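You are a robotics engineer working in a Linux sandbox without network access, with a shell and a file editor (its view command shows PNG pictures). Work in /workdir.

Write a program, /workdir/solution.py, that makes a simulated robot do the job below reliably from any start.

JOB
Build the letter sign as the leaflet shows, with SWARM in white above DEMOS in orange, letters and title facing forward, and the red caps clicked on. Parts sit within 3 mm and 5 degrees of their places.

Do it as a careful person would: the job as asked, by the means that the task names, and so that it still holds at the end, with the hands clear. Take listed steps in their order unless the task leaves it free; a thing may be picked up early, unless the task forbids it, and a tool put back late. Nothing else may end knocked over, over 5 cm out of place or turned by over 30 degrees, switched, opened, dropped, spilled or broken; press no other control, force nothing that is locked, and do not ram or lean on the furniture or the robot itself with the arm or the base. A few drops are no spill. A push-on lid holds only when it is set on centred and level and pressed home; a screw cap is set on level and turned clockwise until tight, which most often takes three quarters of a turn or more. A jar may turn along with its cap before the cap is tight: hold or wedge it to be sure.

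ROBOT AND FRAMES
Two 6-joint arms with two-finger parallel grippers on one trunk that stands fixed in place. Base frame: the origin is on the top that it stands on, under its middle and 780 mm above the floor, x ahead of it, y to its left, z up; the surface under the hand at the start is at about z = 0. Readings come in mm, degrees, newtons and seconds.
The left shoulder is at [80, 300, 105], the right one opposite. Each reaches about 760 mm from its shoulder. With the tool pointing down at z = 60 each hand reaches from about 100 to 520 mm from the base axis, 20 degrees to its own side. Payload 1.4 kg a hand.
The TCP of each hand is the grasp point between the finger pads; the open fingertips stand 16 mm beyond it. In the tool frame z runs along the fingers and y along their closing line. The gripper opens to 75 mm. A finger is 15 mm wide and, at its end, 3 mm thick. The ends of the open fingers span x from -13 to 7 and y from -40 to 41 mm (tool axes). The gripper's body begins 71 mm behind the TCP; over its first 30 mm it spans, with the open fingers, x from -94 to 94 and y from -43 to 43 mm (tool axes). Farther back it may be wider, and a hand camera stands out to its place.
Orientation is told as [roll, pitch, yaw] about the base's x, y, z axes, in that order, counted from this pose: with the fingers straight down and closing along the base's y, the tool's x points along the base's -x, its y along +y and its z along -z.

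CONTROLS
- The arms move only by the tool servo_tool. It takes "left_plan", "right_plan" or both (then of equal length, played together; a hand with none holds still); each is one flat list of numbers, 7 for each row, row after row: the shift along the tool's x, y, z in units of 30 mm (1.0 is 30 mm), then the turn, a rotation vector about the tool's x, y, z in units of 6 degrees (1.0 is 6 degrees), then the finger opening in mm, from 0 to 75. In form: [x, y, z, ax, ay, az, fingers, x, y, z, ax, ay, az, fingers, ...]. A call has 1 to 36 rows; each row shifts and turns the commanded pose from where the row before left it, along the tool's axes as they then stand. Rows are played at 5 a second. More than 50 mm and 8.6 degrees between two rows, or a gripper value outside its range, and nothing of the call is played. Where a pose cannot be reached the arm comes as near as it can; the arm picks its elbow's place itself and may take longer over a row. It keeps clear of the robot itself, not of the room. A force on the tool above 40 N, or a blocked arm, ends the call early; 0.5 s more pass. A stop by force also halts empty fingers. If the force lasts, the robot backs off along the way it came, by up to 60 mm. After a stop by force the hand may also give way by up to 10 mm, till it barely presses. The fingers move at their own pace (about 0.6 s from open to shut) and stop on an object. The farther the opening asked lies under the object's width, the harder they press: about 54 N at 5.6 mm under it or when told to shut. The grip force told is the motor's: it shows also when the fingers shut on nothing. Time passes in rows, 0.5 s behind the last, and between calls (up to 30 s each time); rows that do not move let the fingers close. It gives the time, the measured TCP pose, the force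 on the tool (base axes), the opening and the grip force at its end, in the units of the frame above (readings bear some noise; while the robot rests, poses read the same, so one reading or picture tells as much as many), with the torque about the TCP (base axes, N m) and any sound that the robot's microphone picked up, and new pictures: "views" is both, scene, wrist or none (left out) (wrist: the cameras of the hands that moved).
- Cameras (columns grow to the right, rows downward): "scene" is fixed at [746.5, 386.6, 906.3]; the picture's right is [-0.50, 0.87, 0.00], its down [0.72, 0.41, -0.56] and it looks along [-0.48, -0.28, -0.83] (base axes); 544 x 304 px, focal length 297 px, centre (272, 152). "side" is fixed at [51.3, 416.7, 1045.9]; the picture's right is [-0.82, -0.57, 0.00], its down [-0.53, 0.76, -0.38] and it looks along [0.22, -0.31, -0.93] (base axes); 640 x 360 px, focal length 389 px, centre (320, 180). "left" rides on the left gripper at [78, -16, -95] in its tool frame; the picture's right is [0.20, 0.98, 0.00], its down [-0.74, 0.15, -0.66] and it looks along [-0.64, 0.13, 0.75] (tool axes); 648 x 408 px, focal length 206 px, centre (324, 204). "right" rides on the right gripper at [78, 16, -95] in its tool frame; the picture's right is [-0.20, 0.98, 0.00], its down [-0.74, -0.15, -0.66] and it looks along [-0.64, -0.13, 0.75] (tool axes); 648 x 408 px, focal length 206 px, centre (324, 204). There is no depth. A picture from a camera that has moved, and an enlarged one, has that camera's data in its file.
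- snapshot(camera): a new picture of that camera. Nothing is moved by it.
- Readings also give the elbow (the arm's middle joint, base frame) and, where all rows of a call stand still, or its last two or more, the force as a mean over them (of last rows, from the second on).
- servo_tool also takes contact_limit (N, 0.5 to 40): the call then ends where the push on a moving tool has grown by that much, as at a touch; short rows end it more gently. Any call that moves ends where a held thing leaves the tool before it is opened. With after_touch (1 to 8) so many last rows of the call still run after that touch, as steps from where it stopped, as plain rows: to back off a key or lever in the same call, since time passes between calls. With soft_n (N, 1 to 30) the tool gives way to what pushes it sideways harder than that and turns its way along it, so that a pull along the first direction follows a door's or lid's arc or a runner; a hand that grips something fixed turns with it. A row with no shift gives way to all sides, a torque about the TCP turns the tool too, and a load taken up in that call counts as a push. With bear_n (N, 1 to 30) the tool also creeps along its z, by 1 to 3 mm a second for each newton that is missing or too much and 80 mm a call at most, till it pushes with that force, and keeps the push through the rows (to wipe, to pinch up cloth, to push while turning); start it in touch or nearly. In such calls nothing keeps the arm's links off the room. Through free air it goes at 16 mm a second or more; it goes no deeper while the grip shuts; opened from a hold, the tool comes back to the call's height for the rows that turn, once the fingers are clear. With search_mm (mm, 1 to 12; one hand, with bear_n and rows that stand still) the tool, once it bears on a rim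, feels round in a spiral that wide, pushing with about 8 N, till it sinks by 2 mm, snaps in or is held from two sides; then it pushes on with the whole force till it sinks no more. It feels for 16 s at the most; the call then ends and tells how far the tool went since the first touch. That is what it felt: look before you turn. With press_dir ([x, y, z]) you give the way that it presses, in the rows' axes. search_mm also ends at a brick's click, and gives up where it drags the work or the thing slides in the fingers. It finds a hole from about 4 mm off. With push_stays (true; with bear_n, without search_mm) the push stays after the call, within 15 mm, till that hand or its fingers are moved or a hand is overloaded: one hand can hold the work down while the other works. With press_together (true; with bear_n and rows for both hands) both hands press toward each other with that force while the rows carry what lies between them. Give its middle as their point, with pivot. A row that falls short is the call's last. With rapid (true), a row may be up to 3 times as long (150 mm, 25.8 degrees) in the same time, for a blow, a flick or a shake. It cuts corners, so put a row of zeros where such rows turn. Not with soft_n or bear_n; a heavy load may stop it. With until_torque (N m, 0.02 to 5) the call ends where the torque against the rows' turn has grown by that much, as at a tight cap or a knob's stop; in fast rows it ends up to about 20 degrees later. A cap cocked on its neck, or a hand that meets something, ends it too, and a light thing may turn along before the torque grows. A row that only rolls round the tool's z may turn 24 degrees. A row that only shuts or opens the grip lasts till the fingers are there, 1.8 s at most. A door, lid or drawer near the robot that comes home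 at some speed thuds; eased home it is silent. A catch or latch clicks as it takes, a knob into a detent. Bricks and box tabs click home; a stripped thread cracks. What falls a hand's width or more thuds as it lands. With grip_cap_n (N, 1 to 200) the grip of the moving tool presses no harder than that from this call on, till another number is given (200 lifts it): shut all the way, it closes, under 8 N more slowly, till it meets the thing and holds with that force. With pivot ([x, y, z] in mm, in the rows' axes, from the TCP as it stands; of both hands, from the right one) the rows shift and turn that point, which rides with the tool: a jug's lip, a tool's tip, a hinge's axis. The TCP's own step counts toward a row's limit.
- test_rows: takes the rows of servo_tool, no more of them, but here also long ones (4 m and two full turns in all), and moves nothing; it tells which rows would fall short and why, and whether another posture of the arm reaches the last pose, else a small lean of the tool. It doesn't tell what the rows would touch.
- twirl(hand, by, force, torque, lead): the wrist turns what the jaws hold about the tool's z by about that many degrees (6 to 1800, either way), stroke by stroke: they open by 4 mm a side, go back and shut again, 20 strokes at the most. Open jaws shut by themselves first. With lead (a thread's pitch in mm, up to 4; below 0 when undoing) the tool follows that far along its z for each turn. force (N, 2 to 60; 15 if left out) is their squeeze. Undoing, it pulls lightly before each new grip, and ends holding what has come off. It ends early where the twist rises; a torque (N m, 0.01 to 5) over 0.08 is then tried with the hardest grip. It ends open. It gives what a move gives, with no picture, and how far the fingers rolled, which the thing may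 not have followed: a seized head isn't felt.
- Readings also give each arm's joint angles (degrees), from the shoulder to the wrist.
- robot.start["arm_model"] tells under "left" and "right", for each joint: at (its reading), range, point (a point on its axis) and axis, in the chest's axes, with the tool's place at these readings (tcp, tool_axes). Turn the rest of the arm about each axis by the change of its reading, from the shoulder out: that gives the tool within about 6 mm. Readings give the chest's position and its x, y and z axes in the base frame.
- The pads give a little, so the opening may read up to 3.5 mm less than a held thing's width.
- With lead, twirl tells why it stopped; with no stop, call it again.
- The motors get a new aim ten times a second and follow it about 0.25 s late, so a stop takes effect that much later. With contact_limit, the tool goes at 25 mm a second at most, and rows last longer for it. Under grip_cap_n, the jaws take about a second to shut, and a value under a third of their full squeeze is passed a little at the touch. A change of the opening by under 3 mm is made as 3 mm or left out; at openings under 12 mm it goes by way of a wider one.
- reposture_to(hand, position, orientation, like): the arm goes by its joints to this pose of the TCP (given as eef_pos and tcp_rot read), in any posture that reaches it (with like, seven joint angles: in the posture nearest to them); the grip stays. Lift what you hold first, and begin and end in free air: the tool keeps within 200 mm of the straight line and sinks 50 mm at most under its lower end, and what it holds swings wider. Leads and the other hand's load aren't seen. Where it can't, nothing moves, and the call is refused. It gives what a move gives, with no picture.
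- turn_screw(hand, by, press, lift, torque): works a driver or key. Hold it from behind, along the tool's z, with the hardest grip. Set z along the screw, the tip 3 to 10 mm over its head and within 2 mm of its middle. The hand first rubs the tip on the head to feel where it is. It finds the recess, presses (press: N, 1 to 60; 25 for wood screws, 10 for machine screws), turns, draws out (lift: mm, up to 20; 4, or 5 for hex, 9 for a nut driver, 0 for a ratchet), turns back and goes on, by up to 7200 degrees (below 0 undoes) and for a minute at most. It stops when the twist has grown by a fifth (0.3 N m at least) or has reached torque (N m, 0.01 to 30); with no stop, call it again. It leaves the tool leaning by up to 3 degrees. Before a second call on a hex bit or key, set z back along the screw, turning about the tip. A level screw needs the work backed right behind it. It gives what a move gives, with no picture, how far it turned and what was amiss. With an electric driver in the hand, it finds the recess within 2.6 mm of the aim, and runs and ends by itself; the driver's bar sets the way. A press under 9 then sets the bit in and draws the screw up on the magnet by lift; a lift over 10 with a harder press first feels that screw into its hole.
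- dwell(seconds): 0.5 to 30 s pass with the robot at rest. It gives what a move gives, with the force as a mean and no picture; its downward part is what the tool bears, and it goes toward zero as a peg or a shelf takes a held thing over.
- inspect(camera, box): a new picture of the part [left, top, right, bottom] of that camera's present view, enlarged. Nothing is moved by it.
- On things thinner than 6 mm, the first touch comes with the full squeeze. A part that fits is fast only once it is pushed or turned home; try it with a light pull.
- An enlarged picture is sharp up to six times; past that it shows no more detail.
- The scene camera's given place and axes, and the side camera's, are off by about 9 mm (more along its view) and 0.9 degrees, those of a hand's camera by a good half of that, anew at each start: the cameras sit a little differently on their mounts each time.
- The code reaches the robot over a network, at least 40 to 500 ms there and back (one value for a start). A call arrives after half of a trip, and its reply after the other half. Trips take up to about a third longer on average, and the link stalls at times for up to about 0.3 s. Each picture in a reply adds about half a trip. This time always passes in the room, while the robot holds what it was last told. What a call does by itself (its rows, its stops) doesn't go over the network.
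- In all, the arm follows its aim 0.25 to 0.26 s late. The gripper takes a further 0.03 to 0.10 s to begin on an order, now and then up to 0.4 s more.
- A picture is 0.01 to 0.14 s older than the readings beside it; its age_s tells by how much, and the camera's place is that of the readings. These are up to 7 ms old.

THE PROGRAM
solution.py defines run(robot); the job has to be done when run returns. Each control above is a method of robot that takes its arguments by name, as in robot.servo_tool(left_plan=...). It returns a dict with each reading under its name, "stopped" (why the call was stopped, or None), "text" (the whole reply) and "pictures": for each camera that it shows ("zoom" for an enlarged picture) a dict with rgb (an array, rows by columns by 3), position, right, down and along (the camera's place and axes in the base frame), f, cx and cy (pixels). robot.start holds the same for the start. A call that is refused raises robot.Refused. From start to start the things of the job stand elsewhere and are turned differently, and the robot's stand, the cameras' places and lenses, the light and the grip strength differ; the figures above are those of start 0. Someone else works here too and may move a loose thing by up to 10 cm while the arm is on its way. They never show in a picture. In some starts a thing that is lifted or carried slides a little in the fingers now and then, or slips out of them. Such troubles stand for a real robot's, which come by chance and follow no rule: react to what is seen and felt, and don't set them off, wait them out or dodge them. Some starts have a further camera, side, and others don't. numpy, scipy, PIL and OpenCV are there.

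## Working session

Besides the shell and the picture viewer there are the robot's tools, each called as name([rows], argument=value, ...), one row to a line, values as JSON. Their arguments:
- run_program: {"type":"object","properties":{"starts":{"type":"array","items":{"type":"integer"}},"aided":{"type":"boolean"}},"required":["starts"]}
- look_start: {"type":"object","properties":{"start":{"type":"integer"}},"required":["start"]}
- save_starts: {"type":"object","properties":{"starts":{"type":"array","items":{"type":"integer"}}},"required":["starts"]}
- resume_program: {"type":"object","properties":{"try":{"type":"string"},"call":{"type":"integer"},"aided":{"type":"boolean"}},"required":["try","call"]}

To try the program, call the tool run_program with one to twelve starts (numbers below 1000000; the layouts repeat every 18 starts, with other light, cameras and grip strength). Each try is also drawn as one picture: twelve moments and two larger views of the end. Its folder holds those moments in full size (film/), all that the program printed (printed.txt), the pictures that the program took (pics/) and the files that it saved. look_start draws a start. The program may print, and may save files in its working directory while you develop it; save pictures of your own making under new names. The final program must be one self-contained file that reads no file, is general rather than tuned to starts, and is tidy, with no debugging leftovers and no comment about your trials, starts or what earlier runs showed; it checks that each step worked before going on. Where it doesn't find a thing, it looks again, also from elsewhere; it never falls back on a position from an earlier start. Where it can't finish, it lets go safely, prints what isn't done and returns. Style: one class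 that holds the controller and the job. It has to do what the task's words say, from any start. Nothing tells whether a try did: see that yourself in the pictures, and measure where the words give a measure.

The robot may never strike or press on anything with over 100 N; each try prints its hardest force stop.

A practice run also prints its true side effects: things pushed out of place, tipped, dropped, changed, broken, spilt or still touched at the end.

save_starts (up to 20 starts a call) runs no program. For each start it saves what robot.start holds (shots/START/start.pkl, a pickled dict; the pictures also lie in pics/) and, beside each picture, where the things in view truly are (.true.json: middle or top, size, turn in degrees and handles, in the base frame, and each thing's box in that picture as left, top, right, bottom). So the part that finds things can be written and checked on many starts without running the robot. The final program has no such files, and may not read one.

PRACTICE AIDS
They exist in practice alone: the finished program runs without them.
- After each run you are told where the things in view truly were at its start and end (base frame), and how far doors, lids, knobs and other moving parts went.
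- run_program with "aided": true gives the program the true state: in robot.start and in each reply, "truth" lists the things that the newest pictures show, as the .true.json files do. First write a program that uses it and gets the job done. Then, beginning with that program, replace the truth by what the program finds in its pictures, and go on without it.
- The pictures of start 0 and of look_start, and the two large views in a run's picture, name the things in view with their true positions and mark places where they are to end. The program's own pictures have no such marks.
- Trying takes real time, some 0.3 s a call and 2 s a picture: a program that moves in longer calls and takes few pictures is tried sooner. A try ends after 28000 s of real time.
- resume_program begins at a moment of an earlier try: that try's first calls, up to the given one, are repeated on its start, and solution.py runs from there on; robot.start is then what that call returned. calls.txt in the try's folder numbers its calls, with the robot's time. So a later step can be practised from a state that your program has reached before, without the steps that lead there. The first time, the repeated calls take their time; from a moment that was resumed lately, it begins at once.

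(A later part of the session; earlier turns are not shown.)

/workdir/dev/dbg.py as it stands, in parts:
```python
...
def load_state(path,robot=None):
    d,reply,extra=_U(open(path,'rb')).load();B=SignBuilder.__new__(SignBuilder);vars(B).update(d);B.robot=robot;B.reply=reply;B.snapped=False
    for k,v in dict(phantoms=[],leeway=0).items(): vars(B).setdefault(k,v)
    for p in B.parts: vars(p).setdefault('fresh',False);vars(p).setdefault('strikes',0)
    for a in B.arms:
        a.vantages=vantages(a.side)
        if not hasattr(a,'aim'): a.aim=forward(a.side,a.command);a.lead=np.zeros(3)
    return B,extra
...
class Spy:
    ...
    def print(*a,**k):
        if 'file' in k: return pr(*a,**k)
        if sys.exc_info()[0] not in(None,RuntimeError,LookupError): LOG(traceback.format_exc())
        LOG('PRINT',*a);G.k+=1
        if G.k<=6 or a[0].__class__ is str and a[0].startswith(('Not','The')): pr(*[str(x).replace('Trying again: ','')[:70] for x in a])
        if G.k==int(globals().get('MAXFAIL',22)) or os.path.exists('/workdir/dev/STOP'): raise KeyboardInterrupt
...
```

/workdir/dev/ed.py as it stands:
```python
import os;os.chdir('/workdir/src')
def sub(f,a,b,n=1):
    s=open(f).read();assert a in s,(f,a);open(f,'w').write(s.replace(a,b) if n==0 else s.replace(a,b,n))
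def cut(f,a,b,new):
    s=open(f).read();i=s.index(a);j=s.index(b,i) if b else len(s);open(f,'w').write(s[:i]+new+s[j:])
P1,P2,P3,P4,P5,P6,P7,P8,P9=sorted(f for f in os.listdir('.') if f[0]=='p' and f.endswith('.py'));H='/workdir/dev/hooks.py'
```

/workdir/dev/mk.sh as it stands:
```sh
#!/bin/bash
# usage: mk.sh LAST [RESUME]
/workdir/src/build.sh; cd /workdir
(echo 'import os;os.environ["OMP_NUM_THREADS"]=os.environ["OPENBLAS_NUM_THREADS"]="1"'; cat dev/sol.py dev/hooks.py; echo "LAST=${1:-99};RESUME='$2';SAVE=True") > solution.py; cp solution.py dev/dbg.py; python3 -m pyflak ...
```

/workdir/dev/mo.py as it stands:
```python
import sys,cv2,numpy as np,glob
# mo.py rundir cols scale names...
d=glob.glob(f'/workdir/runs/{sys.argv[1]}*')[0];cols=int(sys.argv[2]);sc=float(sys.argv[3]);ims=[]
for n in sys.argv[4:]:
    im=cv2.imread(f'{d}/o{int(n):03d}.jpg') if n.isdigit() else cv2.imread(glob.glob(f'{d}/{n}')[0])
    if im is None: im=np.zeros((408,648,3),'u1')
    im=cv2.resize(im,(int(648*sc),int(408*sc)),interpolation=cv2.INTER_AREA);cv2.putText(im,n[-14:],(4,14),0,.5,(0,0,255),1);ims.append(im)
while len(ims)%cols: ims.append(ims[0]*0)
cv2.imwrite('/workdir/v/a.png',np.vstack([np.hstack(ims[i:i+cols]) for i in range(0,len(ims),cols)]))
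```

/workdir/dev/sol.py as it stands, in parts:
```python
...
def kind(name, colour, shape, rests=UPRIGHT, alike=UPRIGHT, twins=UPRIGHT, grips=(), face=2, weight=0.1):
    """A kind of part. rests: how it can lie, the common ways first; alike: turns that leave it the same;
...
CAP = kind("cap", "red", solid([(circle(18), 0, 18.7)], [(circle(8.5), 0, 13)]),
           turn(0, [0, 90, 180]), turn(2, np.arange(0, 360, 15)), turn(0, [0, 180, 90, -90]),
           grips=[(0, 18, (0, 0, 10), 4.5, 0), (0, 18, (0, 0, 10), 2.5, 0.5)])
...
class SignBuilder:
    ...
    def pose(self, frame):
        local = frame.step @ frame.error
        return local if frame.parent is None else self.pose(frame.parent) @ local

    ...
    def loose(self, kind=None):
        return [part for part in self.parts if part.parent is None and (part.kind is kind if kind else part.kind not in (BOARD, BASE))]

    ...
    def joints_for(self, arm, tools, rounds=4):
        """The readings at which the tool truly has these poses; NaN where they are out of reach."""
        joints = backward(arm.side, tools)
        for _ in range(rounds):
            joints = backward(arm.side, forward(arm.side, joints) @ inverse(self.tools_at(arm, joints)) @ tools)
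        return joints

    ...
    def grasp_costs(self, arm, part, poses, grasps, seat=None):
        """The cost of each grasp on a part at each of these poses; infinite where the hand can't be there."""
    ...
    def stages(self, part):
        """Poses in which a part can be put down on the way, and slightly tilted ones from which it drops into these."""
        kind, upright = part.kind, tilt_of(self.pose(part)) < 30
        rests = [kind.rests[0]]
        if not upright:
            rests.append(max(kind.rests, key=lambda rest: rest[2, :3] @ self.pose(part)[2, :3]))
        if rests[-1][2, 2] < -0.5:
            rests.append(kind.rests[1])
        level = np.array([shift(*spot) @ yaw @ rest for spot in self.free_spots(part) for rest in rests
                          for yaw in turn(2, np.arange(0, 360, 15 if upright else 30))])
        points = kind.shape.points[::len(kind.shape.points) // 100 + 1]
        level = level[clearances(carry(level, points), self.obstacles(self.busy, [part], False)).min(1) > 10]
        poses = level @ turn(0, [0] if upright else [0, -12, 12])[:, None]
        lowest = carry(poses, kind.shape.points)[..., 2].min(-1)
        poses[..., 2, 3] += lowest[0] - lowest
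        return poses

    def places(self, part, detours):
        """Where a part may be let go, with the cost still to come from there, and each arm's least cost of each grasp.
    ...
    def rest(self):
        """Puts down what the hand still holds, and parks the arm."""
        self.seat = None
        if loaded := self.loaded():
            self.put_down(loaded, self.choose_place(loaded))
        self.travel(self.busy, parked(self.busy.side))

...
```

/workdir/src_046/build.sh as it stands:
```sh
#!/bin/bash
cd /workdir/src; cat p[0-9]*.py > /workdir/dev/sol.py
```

View /workdir/runs/046_start117/film.png

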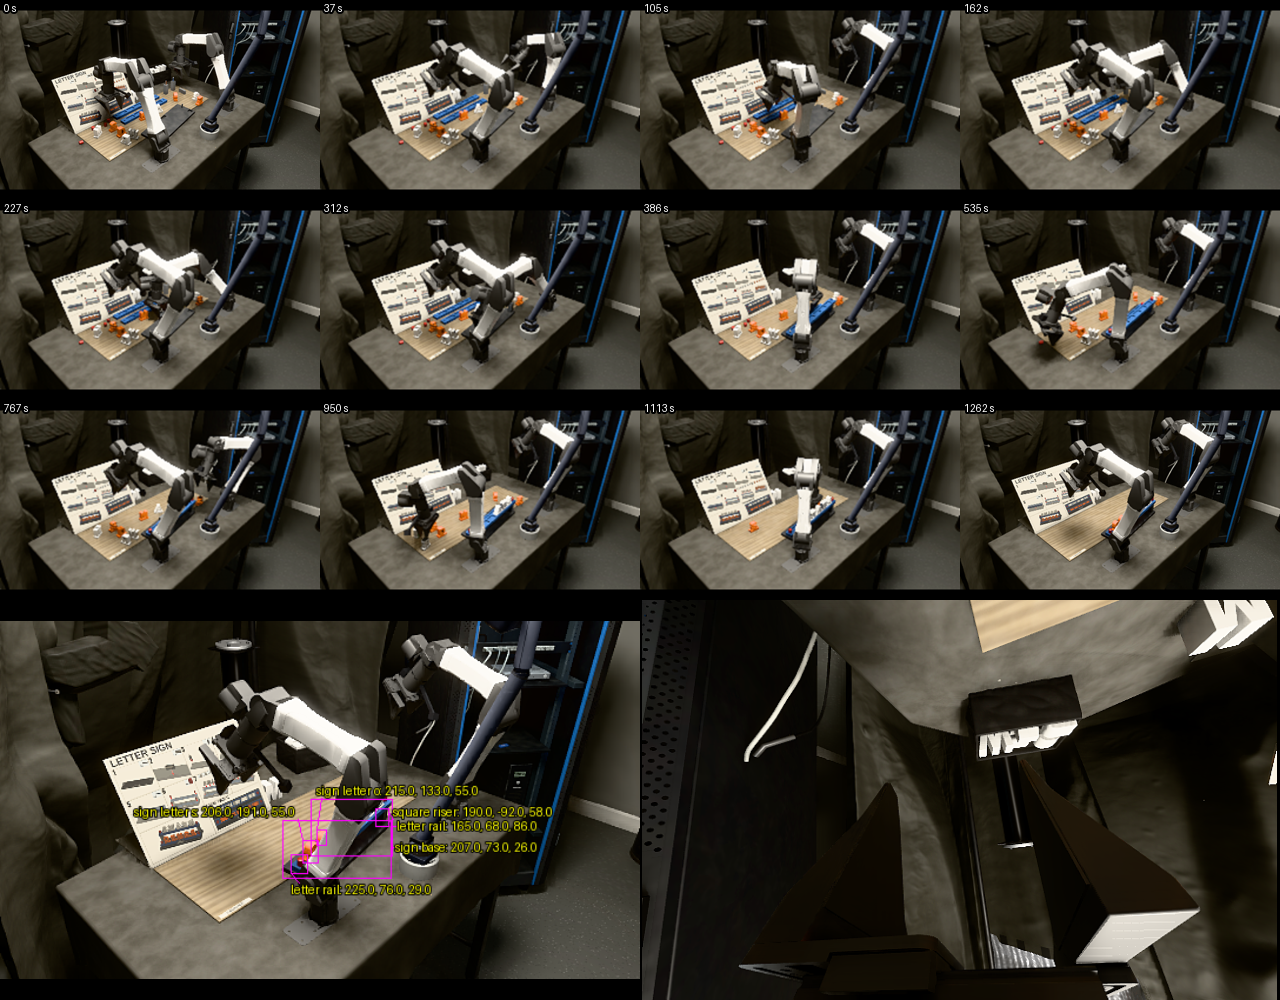

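```bash
cd /workdir/dev; python3 mo.py 046_start114 3 1 104 105 106 107 108 111; cat > q5.py <<'E'
from rep import *
B,_=load_state('/workdir/runs/046_start117/state9.pkl');B.seat=B.seats[9];B.mishaps=[]
cap=B.loose(CAP)[0];print(B.pose(cap).round(2));arm=B.arms[0]
for lw in (0,1.4,2.1,2.8):
    B.leeway=lw
    onward=B.places(cap,True)[1][0]
    c=B.grasp_costs(arm,cap,B.pose(cap)@CAP.alike,CAP.grasps)
    print(lw,'pick ok',np.isfinite(c).sum(),'grasps pickable',np.isfinite(c).any(0).sum(),'onward ok',np.isfinite(onward).sum(),'both',np.isfinite(c+onward).sum(),(c+onward).min(), c.min())
    for a,g in np.argwhere(np.isfinite(c))[::6]:
        t=B.pose(cap)@CAP.alike[a]@CAP.grasps.poses[g];print('   ',a,g,round(c[a,g],1),round(onward[g],1),t[:3,2].round(2),t[:3,1].round(2),B.joints_for(arm,t).round())
E
python3 q5.py
```

```text
[[  0.95  -0.19   0.24 414.67]
 [ -0.23   0.07   0.97 494.25]
 [ -0.2   -0.98   0.02   8.25]
 [  0.     0.     0.     1.  ]]
0 pick ok 30 grasps pickable 24 onward ok 76 both 0 inf 2.827050743745907
    0 132 6.6 inf [-0.11  0.37 -0.92] [-0.95  0.23  0.2 ] [ 25.  38. -12. -28.  21.  49.]
    11 75 3.6 inf [ 0.06  0.01 -1.  ] [-0.97  0.24 -0.06] [ 35.  39. -14. -27.  -3.  41.]
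    11 194 3.0 inf [ 0.09  0.11 -0.99] [-0.97  0.24 -0.06] [ 33.  34.  -7. -34.   1.  43.]
    23 12 4.9 inf [ 0.13  0.31 -0.94] [-0.97  0.24 -0.06] [ 30.  27.   6. -47.  10.  45.]
    23 131 6.7 inf [ 0.15  0.4  -0.9 ] [-0.97  0.24 -0.06] [ 27.  23.  12. -53.  15.  47.]
1.4 pick ok 50 grasps pickable 28 onward ok 76 both 0 inf 2.827050743745907
    0 13 7.1 inf [-0.14  0.27 -0.95] [-0.95  0.23  0.2 ] [ 27.  42. -18. -22.  16.  48.]
    10 193 6.6 inf [ 0.35  0.15 -0.92] [-0.92  0.24 -0.31] [ 37.  22.  15. -57.  -7.  42.]
    11 72 4.9 inf [ 0.13  0.31 -0.94] [-0.97  0.24 -0.06] [ 30.  27.   6. -47.  10.  45.]
    11 191 6.7 inf [ 0.15  0.4  -0.9 ] [-0.97  0.24 -0.06] [ 27.  23.  12. -53.  15.  47.]
    11 197 6.6 inf [ 0.01 -0.19 -0.98] [-0.97  0.24 -0.06] [ 38.  50. -31. -12. -11.  37.]
    12 194 6.6 inf [-0.17  0.17 -0.97] [-0.95  0.23  0.2 ] [ 29.  46. -26. -15.  12.  47.]
    23 11 9.6 inf [ 0.15  0.4  -0.9 ] [-0.97  0.24 -0.06] [ 28.  23.  12. -53.  15.  46.]
    23 17 7.7 inf [ 0.01 -0.19 -0.98] [-0.97  0.24 -0.06] [ 38.  50. -30. -12. -11.  38.]
    23 136 3.1 inf [ 0.04 -0.09 -1.  ] [-0.97  0.24 -0.06] [ 36.  44. -22. -20.  -7.  39.]
2.1 pick ok 60 grasps pickable 30 onward ok 76 both 0 inf 2.827050743745907
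    0 11 13.3 inf [-0.08  0.46 -0.88] [-0.95  0.23  0.2 ] [ 23.  34.  -5. -35.  25.  49.]
    0 133 6.0 inf [-0.14  0.27 -0.95] [-0.95  0.23  0.2 ] [ 27.  42. -19. -21.  16.  48.]
    10 195 5.4 inf [ 0.31 -0.05 -0.95] [-0.92  0.24 -0.31] [ 40.  31.   2. -43. -15.  38.]
    11 73 4.3 inf [ 0.11  0.21 -0.97] [-0.97  0.24 -0.06] [ 32.  30.   0. -41.   5.  44.]
    11 192 3.6 inf [ 0.13  0.31 -0.94] [-0.97  0.24 -0.06] [ 30.  26.   6. -47.  10.  46.]
    12 71 13.3 inf [-0.08  0.46 -0.88] [-0.95  0.23  0.2 ] [ 23.  34.  -5. -35.  25.  49.]
    12 193 6.0 inf [-0.14  0.27 -0.95] [-0.95  0.23  0.2 ] [ 27.  42. -19. -21.  16.  48.]
    22 135 5.4 inf [ 0.31 -0.05 -0.95] [-0.92  0.24 -0.31] [ 40.  31.   2. -43. -15.  38.]
    23 13 4.3 inf [ 0.11  0.21 -0.97] [-0.97  0.24 -0.06] [ 32.  30.   0. -41.   5.  44.]
    23 132 3.6 inf [ 0.13  0.31 -0.94] [-0.97  0.24 -0.06] [ 30.  26.   6. -47.  10.  46.]
2.8 pick ok 70 grasps pickable 32 onward ok 80 both 0 inf 2.827050743745907
    0 11 13.3 inf [-0.08  0.46 -0.88] [-0.95  0.23  0.2 ] [ 23.  34.  -5. -35.  25.  49.]
    0 133 6.0 inf [-0.14  0.27 -0.95] [-0.95  0.23  0.2 ] [ 27.  42. -19. -21.  16.  48.]
    10 191 7.9 inf [ 0.38  0.35 -0.86] [-0.92  0.24 -0.31] [ 32.  15.  26. -71.   4.  46.]
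    10 197 6.4 inf [ 0.25 -0.25 -0.93] [-0.92  0.24 -0.31] [ 42.  42. -13. -28. -23.  32.]
    11 75 3.6 inf [ 0.06  0.01 -1.  ] [-0.97  0.24 -0.06] [ 35.  39. -14. -27.  -3.  41.]
    11 193 3.2 inf [ 0.11  0.21 -0.97] [-0.97  0.24 -0.06] [ 31.  30.  -0. -40.   5.  44.]
    12 72 8.0 inf [-0.11  0.37 -0.92] [-0.95  0.23  0.2 ] [ 25.  38. -11. -28.  21.  49.]
    12 194 6.6 inf [-0.17  0.17 -0.97] [-0.95  0.23  0.2 ] [ 29.  46. -26. -15.  12.  47.]
    22 132 7.3 inf [ 0.37  0.25 -0.9 ] [-0.92  0.24 -0.31] [ 35.  18.  21. -64.  -2.  44.]
    22 138 7.2 inf [ 0.22 -0.35 -0.91] [-0.92  0.24 -0.31] [ 43.  48. -22. -19. -26.  29.]
    23 16 4.2 inf [ 0.04 -0.09 -1.  ] [-0.97  0.24 -0.06] [ 36.  44. -21. -20.  -7.  39.]
    23 134 3.0 inf [ 0.09  0.11 -0.99] [-0.97  0.24 -0.06] [ 33.  34.  -7. -34.   1.  43.]
```

View /workdir/v/a.png

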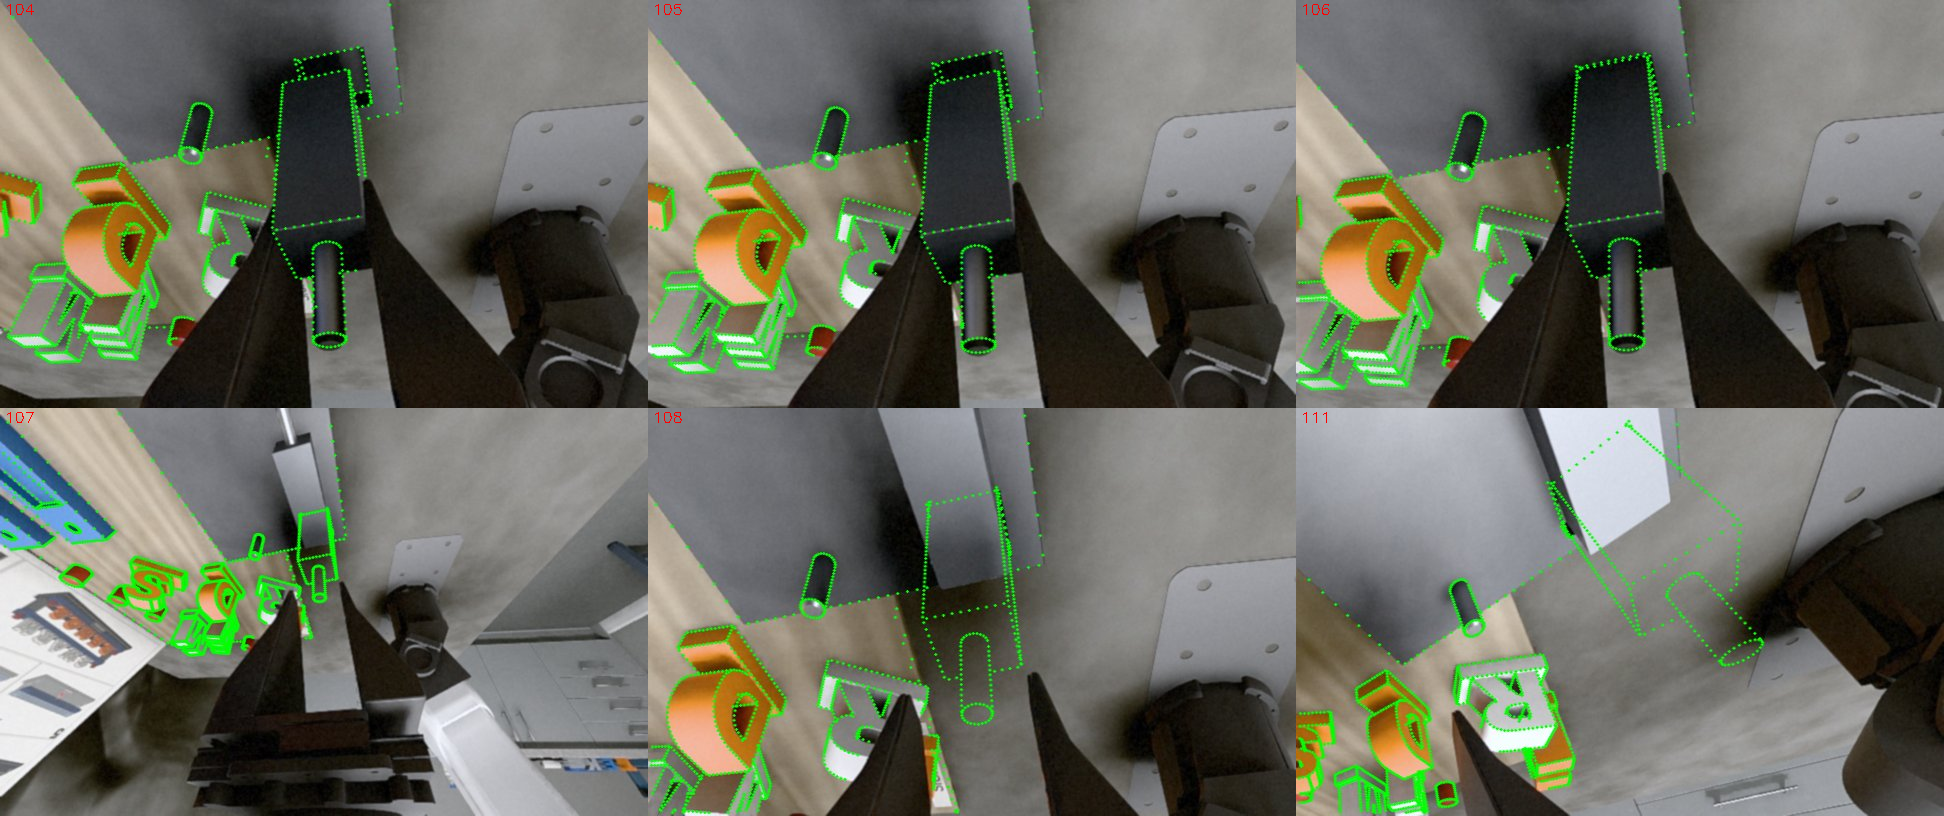

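```bash
cd /workdir/dev; cat > e_.py <<'E'
from ed import *
sub(P8,'''            rests.append(max(kind.rests, key=lambda rest: rest[2, :3] @ self.pose(part)[2, :3]))
''','''            likeness_of_rests = np.array(kind.rests)[:, 2, :3] @ (self.pose(part) @ kind.alike)[:, 2, :3].T
            rests.append(kind.rests[np.argmax(likeness_of_rests.max(1) + likeness_of_rests[:, 0] / 100)])
'''.replace('likeness_of_rests','matches'))
E
python3 e_.py; ./mk.sh 99; python3 q5.py | grep pick; cd ..; sed -n '/SEAT 13 /,/SEAT 14 /p' runs/046_start120/log.txt | grep -v "see#\|miss\|height" | cut -c1-190 | head -120
```

```text
0 pick ok 30 grasps pickable 24 onward ok 136 both 15 25.623788371433317 2.827050743745907
1.4 pick ok 50 grasps pickable 28 onward ok 136 both 25 25.16854572721126 2.827050743745907
2.1 pick ok 60 grasps pickable 30 onward ok 137 both 30 25.16854572721126 2.827050743745907
2.8 pick ok 70 grasps pickable 32 onward ok 139 both 35 25.16854572721126 2.827050743745907
[547 770s] SEAT 13 white R cpu 74
[547 770s] GRASP white R oM@[261 317  33] yaw89 tilt0 left cost 5.8 w21.8 lean 0 at [ 0.  0. 44.]
[548 800s]  travel right [ -8 -22   5 -22   0   0] [ 313 -329  259] err [ 0.6 -0.  -0.  -0.  -0.7 -0.2]
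[548 800s]  REJOIN [ 0.6 -0.4  0.6 -1.  -0.2 -0.1]
[550 805s]  travel left [ 15 -16  38 -22   1  68] [260 316  90] err [ 0.1 -0.   0.3  0.1 -0.5 -0. ]
[553 807s]  glide [ 1.4  1.5 -3.7] err [0.2 0.6 0.5] [0.1 0.  0. ] q [ 0.2  0.  -0.1  0.  -0.1 -0.2] F [-0.3, 1.1, 0.3] lead [0.1 0.1 0. ]
[555 810s]  glide [ -0.3  -0.4 -35.4] err [-0.6 -0.4  0.2] [-0.   0.1  0. ] q [-0.  -0.1  0.1  0.1 -0.1  0. ] F [-0.4, 0.3, 0.9] lead [0.2 0.2 0.1]
[557 812s]  fingers 0 -> 21.4 59.9
[558 814s]  glide [ 0.  0. 12.] err [ 0.5  0.2 -0.2] [ 0.3 -0.1 -0. ] q [ 0.  -0.1  0.1 -0.3  0.   0. ] F [0.3, 0.0, -1.4] lead [0.1 0.2 0.1]
[558 814s] PLACE stage [135. -70.   0.] tilt 0 lean 0
[559 822s]  travel left [-73  29  -6 -24   0  67] [134 -69  58] err [ 0.  -0.6  0.7 -0.4 -0.2 -0.3]
[562 825s]  glide [-0.2 -1.6 -9.7] err [0.  1.8 0.6] [0.2 0.1 0.2] q [ 0.1 -0.5  0.7 -0.3 -0.1 -0.3] F [0.2, 0.0, -0.1] lead [ 0.1 -0.3 -0.1]
[563 826s]  glide [-0.  -1.8 -6.6] err [-0.3  0.8  3.1] [ 0.3 -0.   0.2] q [ 0.  -0.6  0.2  0.1 -0.1 -0.2] F [1.1, 0.9, 4.9] lead [ 0.1 -0.3 -0.1]
[566 829s]  fingers 31.8 -> 31.4 0.0
[567 831s]  glide [ 0.1  0.  39. ] err [ 0.2 -0.4 -1.8] [ 0.1 -0.   0. ] q [ 0.   0.1  0.3 -0.5 -0.  -0. ] F [0.8, -0.1, -1.3] lead [ 0.1 -0.3  0.2]
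[567 831s] GRASP white R wR@[175 308  12] yaw-91 tilt89 left cost 23.7 w50.0 lean 19 at [ 0. 15.  3.]
[568 846s]  travel left [ -2   3  37 -20   1  -6] [207 306  54] err [-0.1 -0.7  0.2  0.1 -0.2  0.1]
[571 849s]  glide [ -9.5   2.  -27. ] err [-0.5 -0.6  4.5] [ 0.1 -0.1 -0. ] q [-0.1 -0.8 -0.4  1.1 -0.1  0.1] F [0.2, 1.0, 1.1] lead [ 0.3  0.1 -0.6]
[572 850s]  glide [ 0.5  0.6 -4.5] err [ 0.  -0.1  2.9] [-0.   0.1  0.1] q [-0.1 -0.3 -0.4  0.8  0.   0. ] F [-0.9, -0.5, 1.0] lead [ 0.3  0.1 -1. ]
[573 851s]  glide [-0.   0.1 -2.9] err [-0.3 -0.1  2.1] [-0.   0.1  0. ] q [-0.1 -0.3 -0.2  0.6  0.   0.1] F [0.5, -0.2, 0.7] lead [ 0.3  0.2 -1.4]
[575 854s]  fingers 0 -> 49.0 60.0
[576 856s]  glide [ 0.  0. 16.] err [ 0.9 -0.1  1. ] [-0.  -0.1 -0. ] q [-0.  -0.  -0.3  0.2 -0.   0. ] F [0.7, -0.3, -0.9] lead [ 0.2  0.2 -1.5]
[576 856s] PLACE stage [ 78. 110.  12.] tilt 89 lean 19
[577 868s]  REJOIN [-5.4  9.3  0.4 -4.5  0.8  4.6]
[578 869s] PRINT Trying again: the arm fell short of its goal
[578 869s] PLACE stage [132. 110.  12.] tilt 89 lean 19
[579 882s]  travel left [-52   6  36 -29 -15  43] [130 110  40] err [ 0.1  0.4 -0.  -0.   0.1  0. ]
[582 884s]  glide [-1.2 -0.8 -7.9] err [-0.3  0.2 -1.3] [ 0.1  0.1 -0.1] q [ 0.1  0.   0.3 -0.4 -0.1  0.1] F [-0.2, 0.6, 0.4] lead [-0.  -0.1  0.4]
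[583 885s]  glide [ 0.3 -0.2 -4.7] err [-0.6  0.4  3. ] [ 0.2  0.  -0.1] q [ 0.1 -0.6 -0.1  0.6 -0.1  0.1] F [0.6, 0.4, 5.1] lead [-0.  -0.1  0.4]
[586 889s]  fingers 60.0 -> 60.2 0.0
[587 890s]  glide [ 9.4  0.2 25.3] err [-0.7  0.2 -1.8] [ 0.  -0.  -0.3] q [-0.1 -0.   0.5 -0.5 -0.   0.3] F [-0.1, -1.1, -0.5] lead [ 0.1 -0.2  0.6]
[587 890s] GRASP white R wR@[104 110  13] yaw-90 tilt89 left cost 13.5 w50.0 lean 47 at [ 0. 11. 20.]
[588 904s]  REJOIN [-0.7  6.7  0.3 -0.6  1.1  0.9]
[589 905s] PRINT Trying again: the arm fell short of its goal
[589 905s] GRASP white R wR@[104 110  13] yaw-90 tilt89 left cost 16.3 w50.0 lean 35 at [ 0. 13. 17.]
[590 922s]  travel left [-121    3   37  -21   31  -60] [ 79 110  77] err [ 0.1 -0.1  0.2 -0.3  0.2 -0.1]
[593 925s]  glide [ 10.6  -0.  -16.7] err [-4.1  1.3  4.9] [ 0.3 -0.2 -0.1] q [-0.8 -0.2 -1.2  1.9 -0.6  1.1] F [-0.5, 0.2, 1.0] lead [ 1.  -0.2 -0.7]
[595 926s]  glide [ 28.5  -1.1 -40. ] err [-28.5   1.1  40. ] [-0.1 -0.5 -0.4] q [-6.3 -2.6 -8.1 13.9 -2.3  7.2] F [-0.7, 0.3, 0.9] lead [ 1.  -0.2 -0.7]
[596 929s]  glide [ 28.5  -1.1 -40. ] err [-28.8   0.7  40.2] [-0.2 -0.5 -0.6] q [-6.3 -2.6 -8.2 13.9 -2.3  7.3] F [-0.7, -0.4, 0.8] lead [ 1.  -0.2 -0.7]
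[597 932s]  glide [ 28.8  -0.7 -40.2] err [-28.7   0.6  40.2] [-0.2 -0.5 -0.6] q [-6.2 -2.6 -8.3 13.9 -2.3  7.3] F [0.2, -0.1, -0.4] lead [ 1.  -0.2 -0.7]
[597 932s] PRINT Trying again: the fingers met something beside the white R
[598 933s]  glide [-6.8 -0.   9.9] err [-30.   -2.6  41.2] [-0.8 -0.8 -0.7] q [ -5.4   0.2 -10.6  11.9  -2.    5.8] F [0.4, 0.3, -1.0] lead [ 1.  -0.2 -0.7]
[599 935s]  REJOIN [ 59.8 -12.8  13.6 -48.  -47.6 -35. ]
[603 942s]  travel left [-62  -9  32 -29  -3  12] [143 119  84] err [-0.1  0.   0.3 -0.2  0.   0.1]
[605 942s] IDENT wR@[105 110  13] yaw-90 tilt90 -> wR@[104 110  13] yaw-90 tilt89 [250, 252] wR 37/0.49 wA -65/0.24 wA -71/0.22
[605 942s] GRASP white R wR@[104 110  13] yaw-90 tilt89 left cost 17.5 w50.0 lean 47 at [ 0. 11. 20.]
[606 957s]  REJOIN [-2.2  6.4  0.4  0.8  2.2  4.4]
[607 958s]  travel left [-110   -4   41  -20   44  110] [ 83 109  65] err [ 1.9 -5.9  0.  -0.7 -1.7 -4.1]
[610 960s]  glide [  4.2   1.5 -17.5] err [-4.2 -1.5 17.5] [ 3.3  3.8 -1.4] q [ 0.8 -6.4 -0.3 -0.  -2.  -3.8] F [-0.7, 0.2, 0.1] lead [0. 0. 0.]
[612 963s]  glide [  6.2   1.4 -19.6] err [-6.4 -2.4 19.1] [ 3.6  4.3 -1.6] q [ 0.5 -6.8 -0.6  0.2 -2.3 -3.6] F [0.1, -0.9, 0.2] lead [0. 0. 0.]
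[614 965s]  glide [  6.9   2.3 -19.8] err [-7.2 -2.6 20.3] [ 3.7  4.7 -1.8] q [ 0.6 -7.2 -0.7  0.2 -2.7 -3.9] F [0.4, -0.8, 0.1] lead [0. 0. 0.]
[616 968s]  glide [ 29.6   2.9 -41. ] err [-7.3 -3.2 18.1] [ 3.3  4.8 -1.6] q [ 1.  -7.1 -0.4  0.4 -3.5 -4. ] F [0.1, 0.3, 0.7] lead [0. 0. 0.]
[617 970s]  glide [  7.3   3.2 -18.1] err [-7.5 -4.  18.3] [ 3.6  4.8 -1.7] q [ 1.  -7.2 -0.4  0.2 -3.5 -4.2] F [0.9, 0.9, 0.6] lead [0. 0. 0.]
[618 972s]  glide [  7.5   4.  -18.3] err [-7.8 -4.6 18. ] [ 3.5  4.7 -2. ] q [ 0.8 -7.  -0.5  0.1 -3.4 -3.6] F [0.3, -0.1, 1.2] lead [0. 0. 0.]
[618 972s] PRINT Trying again: the fingers met something beside the white R
[619 973s]  glide [-10.9   0.9  11.7] err [-5.1 -2.1 17.6] [ 2.8  4.4 -1.2] q [ 1.6 -5.6 -1.1  0.4 -3.4 -4.1] F [-0.7, 0.5, -0.2] lead [0. 0. 0.]
[620 977s]  REJOIN [-2.9  1.8  1.9 -1.4  6.4  4.2]
[624 982s]  travel left [-63 -34  41 -16  18  40] [142 202 113] err [-0.3 -0.   0.3 -0.5  0.1  0.5]
[626 982s] IDENT wR@[105 110  12] yaw-90 tilt90 -> wR@[105 109  13] yaw-91 tilt89 [259, 261] wR -5/0.39 wA -81/0.20 wW -84/0.19
[626 982s] GRASP white R wR@[105 109  13] yaw-91 tilt89 left cost 20.5 w50.0 lean 35 at [ 0. 13. 17.]
[627 1001s]  travel left [-121    3   37  -21   31  -60] [ 79 111  78] err [-0.1 -0.   0.2  0.5  0.1 -0. ]
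[630 1004s]  glide [ 10.8  -1.7 -18. ] err [-3.2  1.9  5.7] [ 0.3 -0.   0.3] q [-0.8 -0.4 -1.   2.1 -0.5  0.7] F [0.5, -0.2, 0.0] lead [ 0.8 -0.5 -0.8]
[632 1006s]  glide [ 27.6  -1.7 -41. ] err [-26.3   2.6  39.4] [0.4 0.  0.4] q [-6.2 -2.4 -7.8 14.1 -2.   6.6] F [-0.2, 0.4, 0.7] lead [ 0.8 -0.5 -0.8]
[633 1008s]  glide [ 26.3  -2.6 -39.4] err [-26.5   2.7  39.8] [0.6 0.2 0.2] q [-6.2 -2.1 -8.1 14.5 -2.   7. ] F [-0.9, 0.2, 1.1] lead [ 0.8 -0.5 -0.8]
[634 1010s]  glide [ 26.5  -2.7 -39.8] err [-26.4   2.8  40.4] [0.8 0.3 0.7] q [-6.2 -2.1 -8.2 14.8 -2.   6.7] F [0.1, 0.9, 0.5] lead [ 0.8 -0.5 -0.8]
[634 1010s] PRINT Trying again: the fingers met something beside the white R
[635 1012s]  glide [-6.9 -0.1  9.8] err [-27.6   0.4  41. ] [-0.2 -0.1  0.5] q [-5.6  0.1 -9.9 12.4 -2.   5.2] F [0.9, 0.1, -0.1] lead [ 0.8 -0.5 -0.8]
[636 1014s]  REJOIN [ 60.8 -12.7  13.5 -47.8 -48.7 -32.4]
[640 1021s]  travel left [-62  -9  32 -29  -3  12] [143 118  84] err [ 0.  -0.   0.4 -0.3  0.1  0. ]
[642 1021s] IDENT wR@[105 110  13] yaw-90 tilt89 -> DROPPED [266, 268] wR 36/0.49 wA -54/0.26 wA -64/0.24
[642 1021s] SEARCH white R [132.12 109.31  12.09]
[643 1025s]  travel left [-63 -28  21  -9  14 -13] [174 194 192] err [ 0.1 -0.2  0.2 -0.3  0.  -0.3]
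[645 1029s]  travel left [-47  -7   7 -10 -18  19] [172  93 199] err [ 0.1  0.2  0.2 -0.3  0.1 -0.1]
[647 1033s]  travel left [-52   5  -4 -23   5  87] [272  -8 197] err [-0.2 -0.2  0.5 -0.2  0.4  0.1]
[649 1036s]  travel left [-31  -6  17 -29 -31  80] [266  52 196] err [ 0.3  0.3  0.2 -0.3 -0.2 -0.4]
[651 1039s]  travel left [  8  -2  15 -13 -42  65] [339 207 210] err [-0.1 -0.2  0.1 -0.3  0.1  0.3]
[653 1047s]  travel left [-63 -28  21  -9  14 -13] [173 193 192] err [-0.4  0.4 -0.2 -0.1  0.3  0.1]
[655 1052s]  travel left [-68 -11  11 -27 -26 -98] [159   0 212] err [-0.2 -0.1 -0.2  0.2  0.3  0.2]
[657 1059s]  travel left [-56 -32  33 -44  -8  98] [175  35 219] err [0.1 0.1 0.1 0.  0.2 0. ]
[659 1062s]  travel left [-44 -37  36 -34 -20  87] [159  82 211] err [-0.2 -0.3 -0.2 -0.2  0.3  0.5]
[661 1065s]  travel left [-15 -24  32 -22 -41  56] [213 130 205] err [-0.   0.1  0.2 -0.2 -0.  -0. ]
[663 1071s]  travel left [-52 -32  23 -19  -5 -65] [211 162 203] err [-0.2  0.3 -0.2  0.1 -0.2  0.2]
[665 1075s]  travel left [-52 -32  23 -19  -5 -65] [211 164 204] err [ 0.  -0.3 -0.1  0.1 -0.1 -0. ]
[667 1078s]  travel left [-66  -6   1 -17   4 -85] [243  49 223] err [ 0.3 -0.  -0.   0.  -0.1 -0.3]
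[669 1085s]  travel left [-44 -37  36 -34 -20  87] [158  82 209] err [-0.   0.1 -0.1  0.2  0.   0.1]
[671 1090s]  travel left [-47 -34  24 -10   3  71] [159 158 198] err [ 0.   0.2  0.3  0.  -0.2  0.1]
[673 1094s]  travel left [-63 -28  21  -9  14 -13] [173 194 192] err [-0.2  0.3 -0.2  0.1  0.   0.2]
[675 1098s]  travel left [-47  -7   7 -10 -18  19] [171  96 202] err [ 0.3 -0.5  0.   0.4  0.  -0.3]
[677 1101s]  travel left [-14 -14  12 -10  -9 -17] [262 240 193] err [ 0.2 -0.2  0.2  0.1 -0.2 -0.3]
[679 1106s]  travel left [-60   5  -8  -9 -20 -79] [210  30 201] err [ 0.4  0.1 -0.3  0.6 -0.3 -0.1]
[681 1114s]  travel left [ -69   20  -25  -29  -43 -106] [ 162 -165  248] err [ 0.1  0.4 -1.   0.6  0.  -0.1]
[683 1119s]  travel left [-66   9 -11 -14   2 -14] [208  19 192] err [ 0.   0.1 -0.3 -0.   0.1  0. ]
[685 1123s]  travel left [  8 -22   5 -22   0   0] [318 337 268] err [-0.1 -0.2  0.   0.1  0.2 -0. ]
[685 1123s]  REJOIN [-0.7 -0.3  0.3 -0.3  0.4  0.2]
[687 1128s]  travel right [ 69 -15  11 -11   4  28] [ 164 -105  191] err [-0.2 -0.1  0.1 -0.3  0.1 -0.2]
[689 1134s]  travel right [ 68  16 -24 -16  40  89] [168 116 228] err [-0.2 -0.   0.6 -0.5 -0.1  0. ]
[691 1140s]  travel right [ -8 -22   5 -22   0   0] [ 312 -330  259] err [-0.2 -0.2  0.1  0.2  0.2  0.4]
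[691 1140s]  REJOIN [ 0.5 -0.5  0.6 -0.8 -0.5  0.1]
[693 1145s]  travel left [-63 -28  21  -9  14 -13] [173 194 193] err [-0.2 -0.4  0.1 -0.4  0.1 -0.1]
[695 1150s]  travel left [-56 -32  33 -44  -8  98] [174  36 218] err [ 0.  -0.   0.1  0.3  0.1 -0.4]
[697 1154s]  travel left [-44 -37  36 -34 -20  87] [159  83 210] err [ 0.4 -0.7  0.4 -0.5 -0.2 -0.2]
[699 1156s]  travel left [-15 -24  32 -22 -41  56] [212 131 204] err [ 0.1  0.   0.5 -0.2  0.1 -0.1]
[701 1163s]  travel left [-52 -32  23 -19  -5 -65] [211 163 202] err [-0.1  0.1  0.1  0.   0.1  0.2]
[703 1168s]  travel left [-14 -14  12 -10  -9 -17] [263 239 194] err [-0.1  0.  -0.   0.1 -0.  -0.2]
[705 1172s]  travel left [-58  13 -15 -19   9  42] [257 -13 198] err [-0.  -0.2  0.2  0.3  0.  -0.4]
[707 1174s]  travel left [-63   2  -4 -26   0  61] [195 -37 221] err [ 0.2  0.4 -0.4  0.2 -0.2 -0.2]
[709 1177s]  travel left [-19   5  -4 -12  -7  47] [341 156 196] err [-0.1 -0.1  0.2  0.1  0.1  0.2]
[711 1181s]  travel left [-37  42 -50 -15 -35  89] [389 -99 234] err [-0.   0.4 -1.   0.3  0.1 -0.2]
[713 1184s]  travel left [  1   4   1  -9 -27  47] [347 208 206] err [-0.1  0.3 -0.4  0.2  0.1  0.2]
[715 1187s]  travel left [-27  14 -12 -14 -25  51] [327  58 210] err [-0.3 -0.2  0.2  0.1 -0.   0.4]
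[717 1191s]  travel left [-68  33 -53 -19  -5  56] [ 199 -179  270] err [-0.1  0.5 -0.3 -0.4 -0.1  0.1]
[719 1194s]  travel left [-55 -11   6 -10  12   2] [217 139 203] err [ 0.2  0.2 -0.2 -0.2 -0.2  0.2]
[721 1198s]  travel left [-13 -18  18 -16  16 -65] [300 339 200] err [ 0.3 -0.2 -0.1  0.3  0.1 -0.2]
[723 1202s]  travel left [  8 -22   5 -22   0   0] [318 337 270] err [ 0.1 -0.1 -0.6  0.4  0.1 -0.2]
[723 1202s]  REJOIN [ 0.  -0.4  0.3 -0.8 -0.6 -0.6]
[725 1206s]  travel right [-13 -36  23  -9  15  50] [ 216 -319  195] err [-0.1 -0.2 -0.1 -0.1  0.1  0.3]
[727 1208s]  travel right [-26 -33  16 -12  10  79] [ 241 -392  229] err [ 0.1  0.5 -0.3  0.1 -0.3 -0.4]
[729 1220s]  travel right [ 41  43 -41 -20  42 108] [420 109 129] err [ 0.  -0.4  1.  -1.3 -0.1 -0. ]
[732 1223s]  travel right [ 33  42 -45 -14  43 105] [459  45 158] err [ 0.1 -0.7  1.1 -0.7 -0.1  0.1]
[735 1229s]  travel right [ -8 -22   5 -22   0   0] [ 311 -330  258] err [-0.  -0.3  0.3  0.1  0.1  0.3]
```

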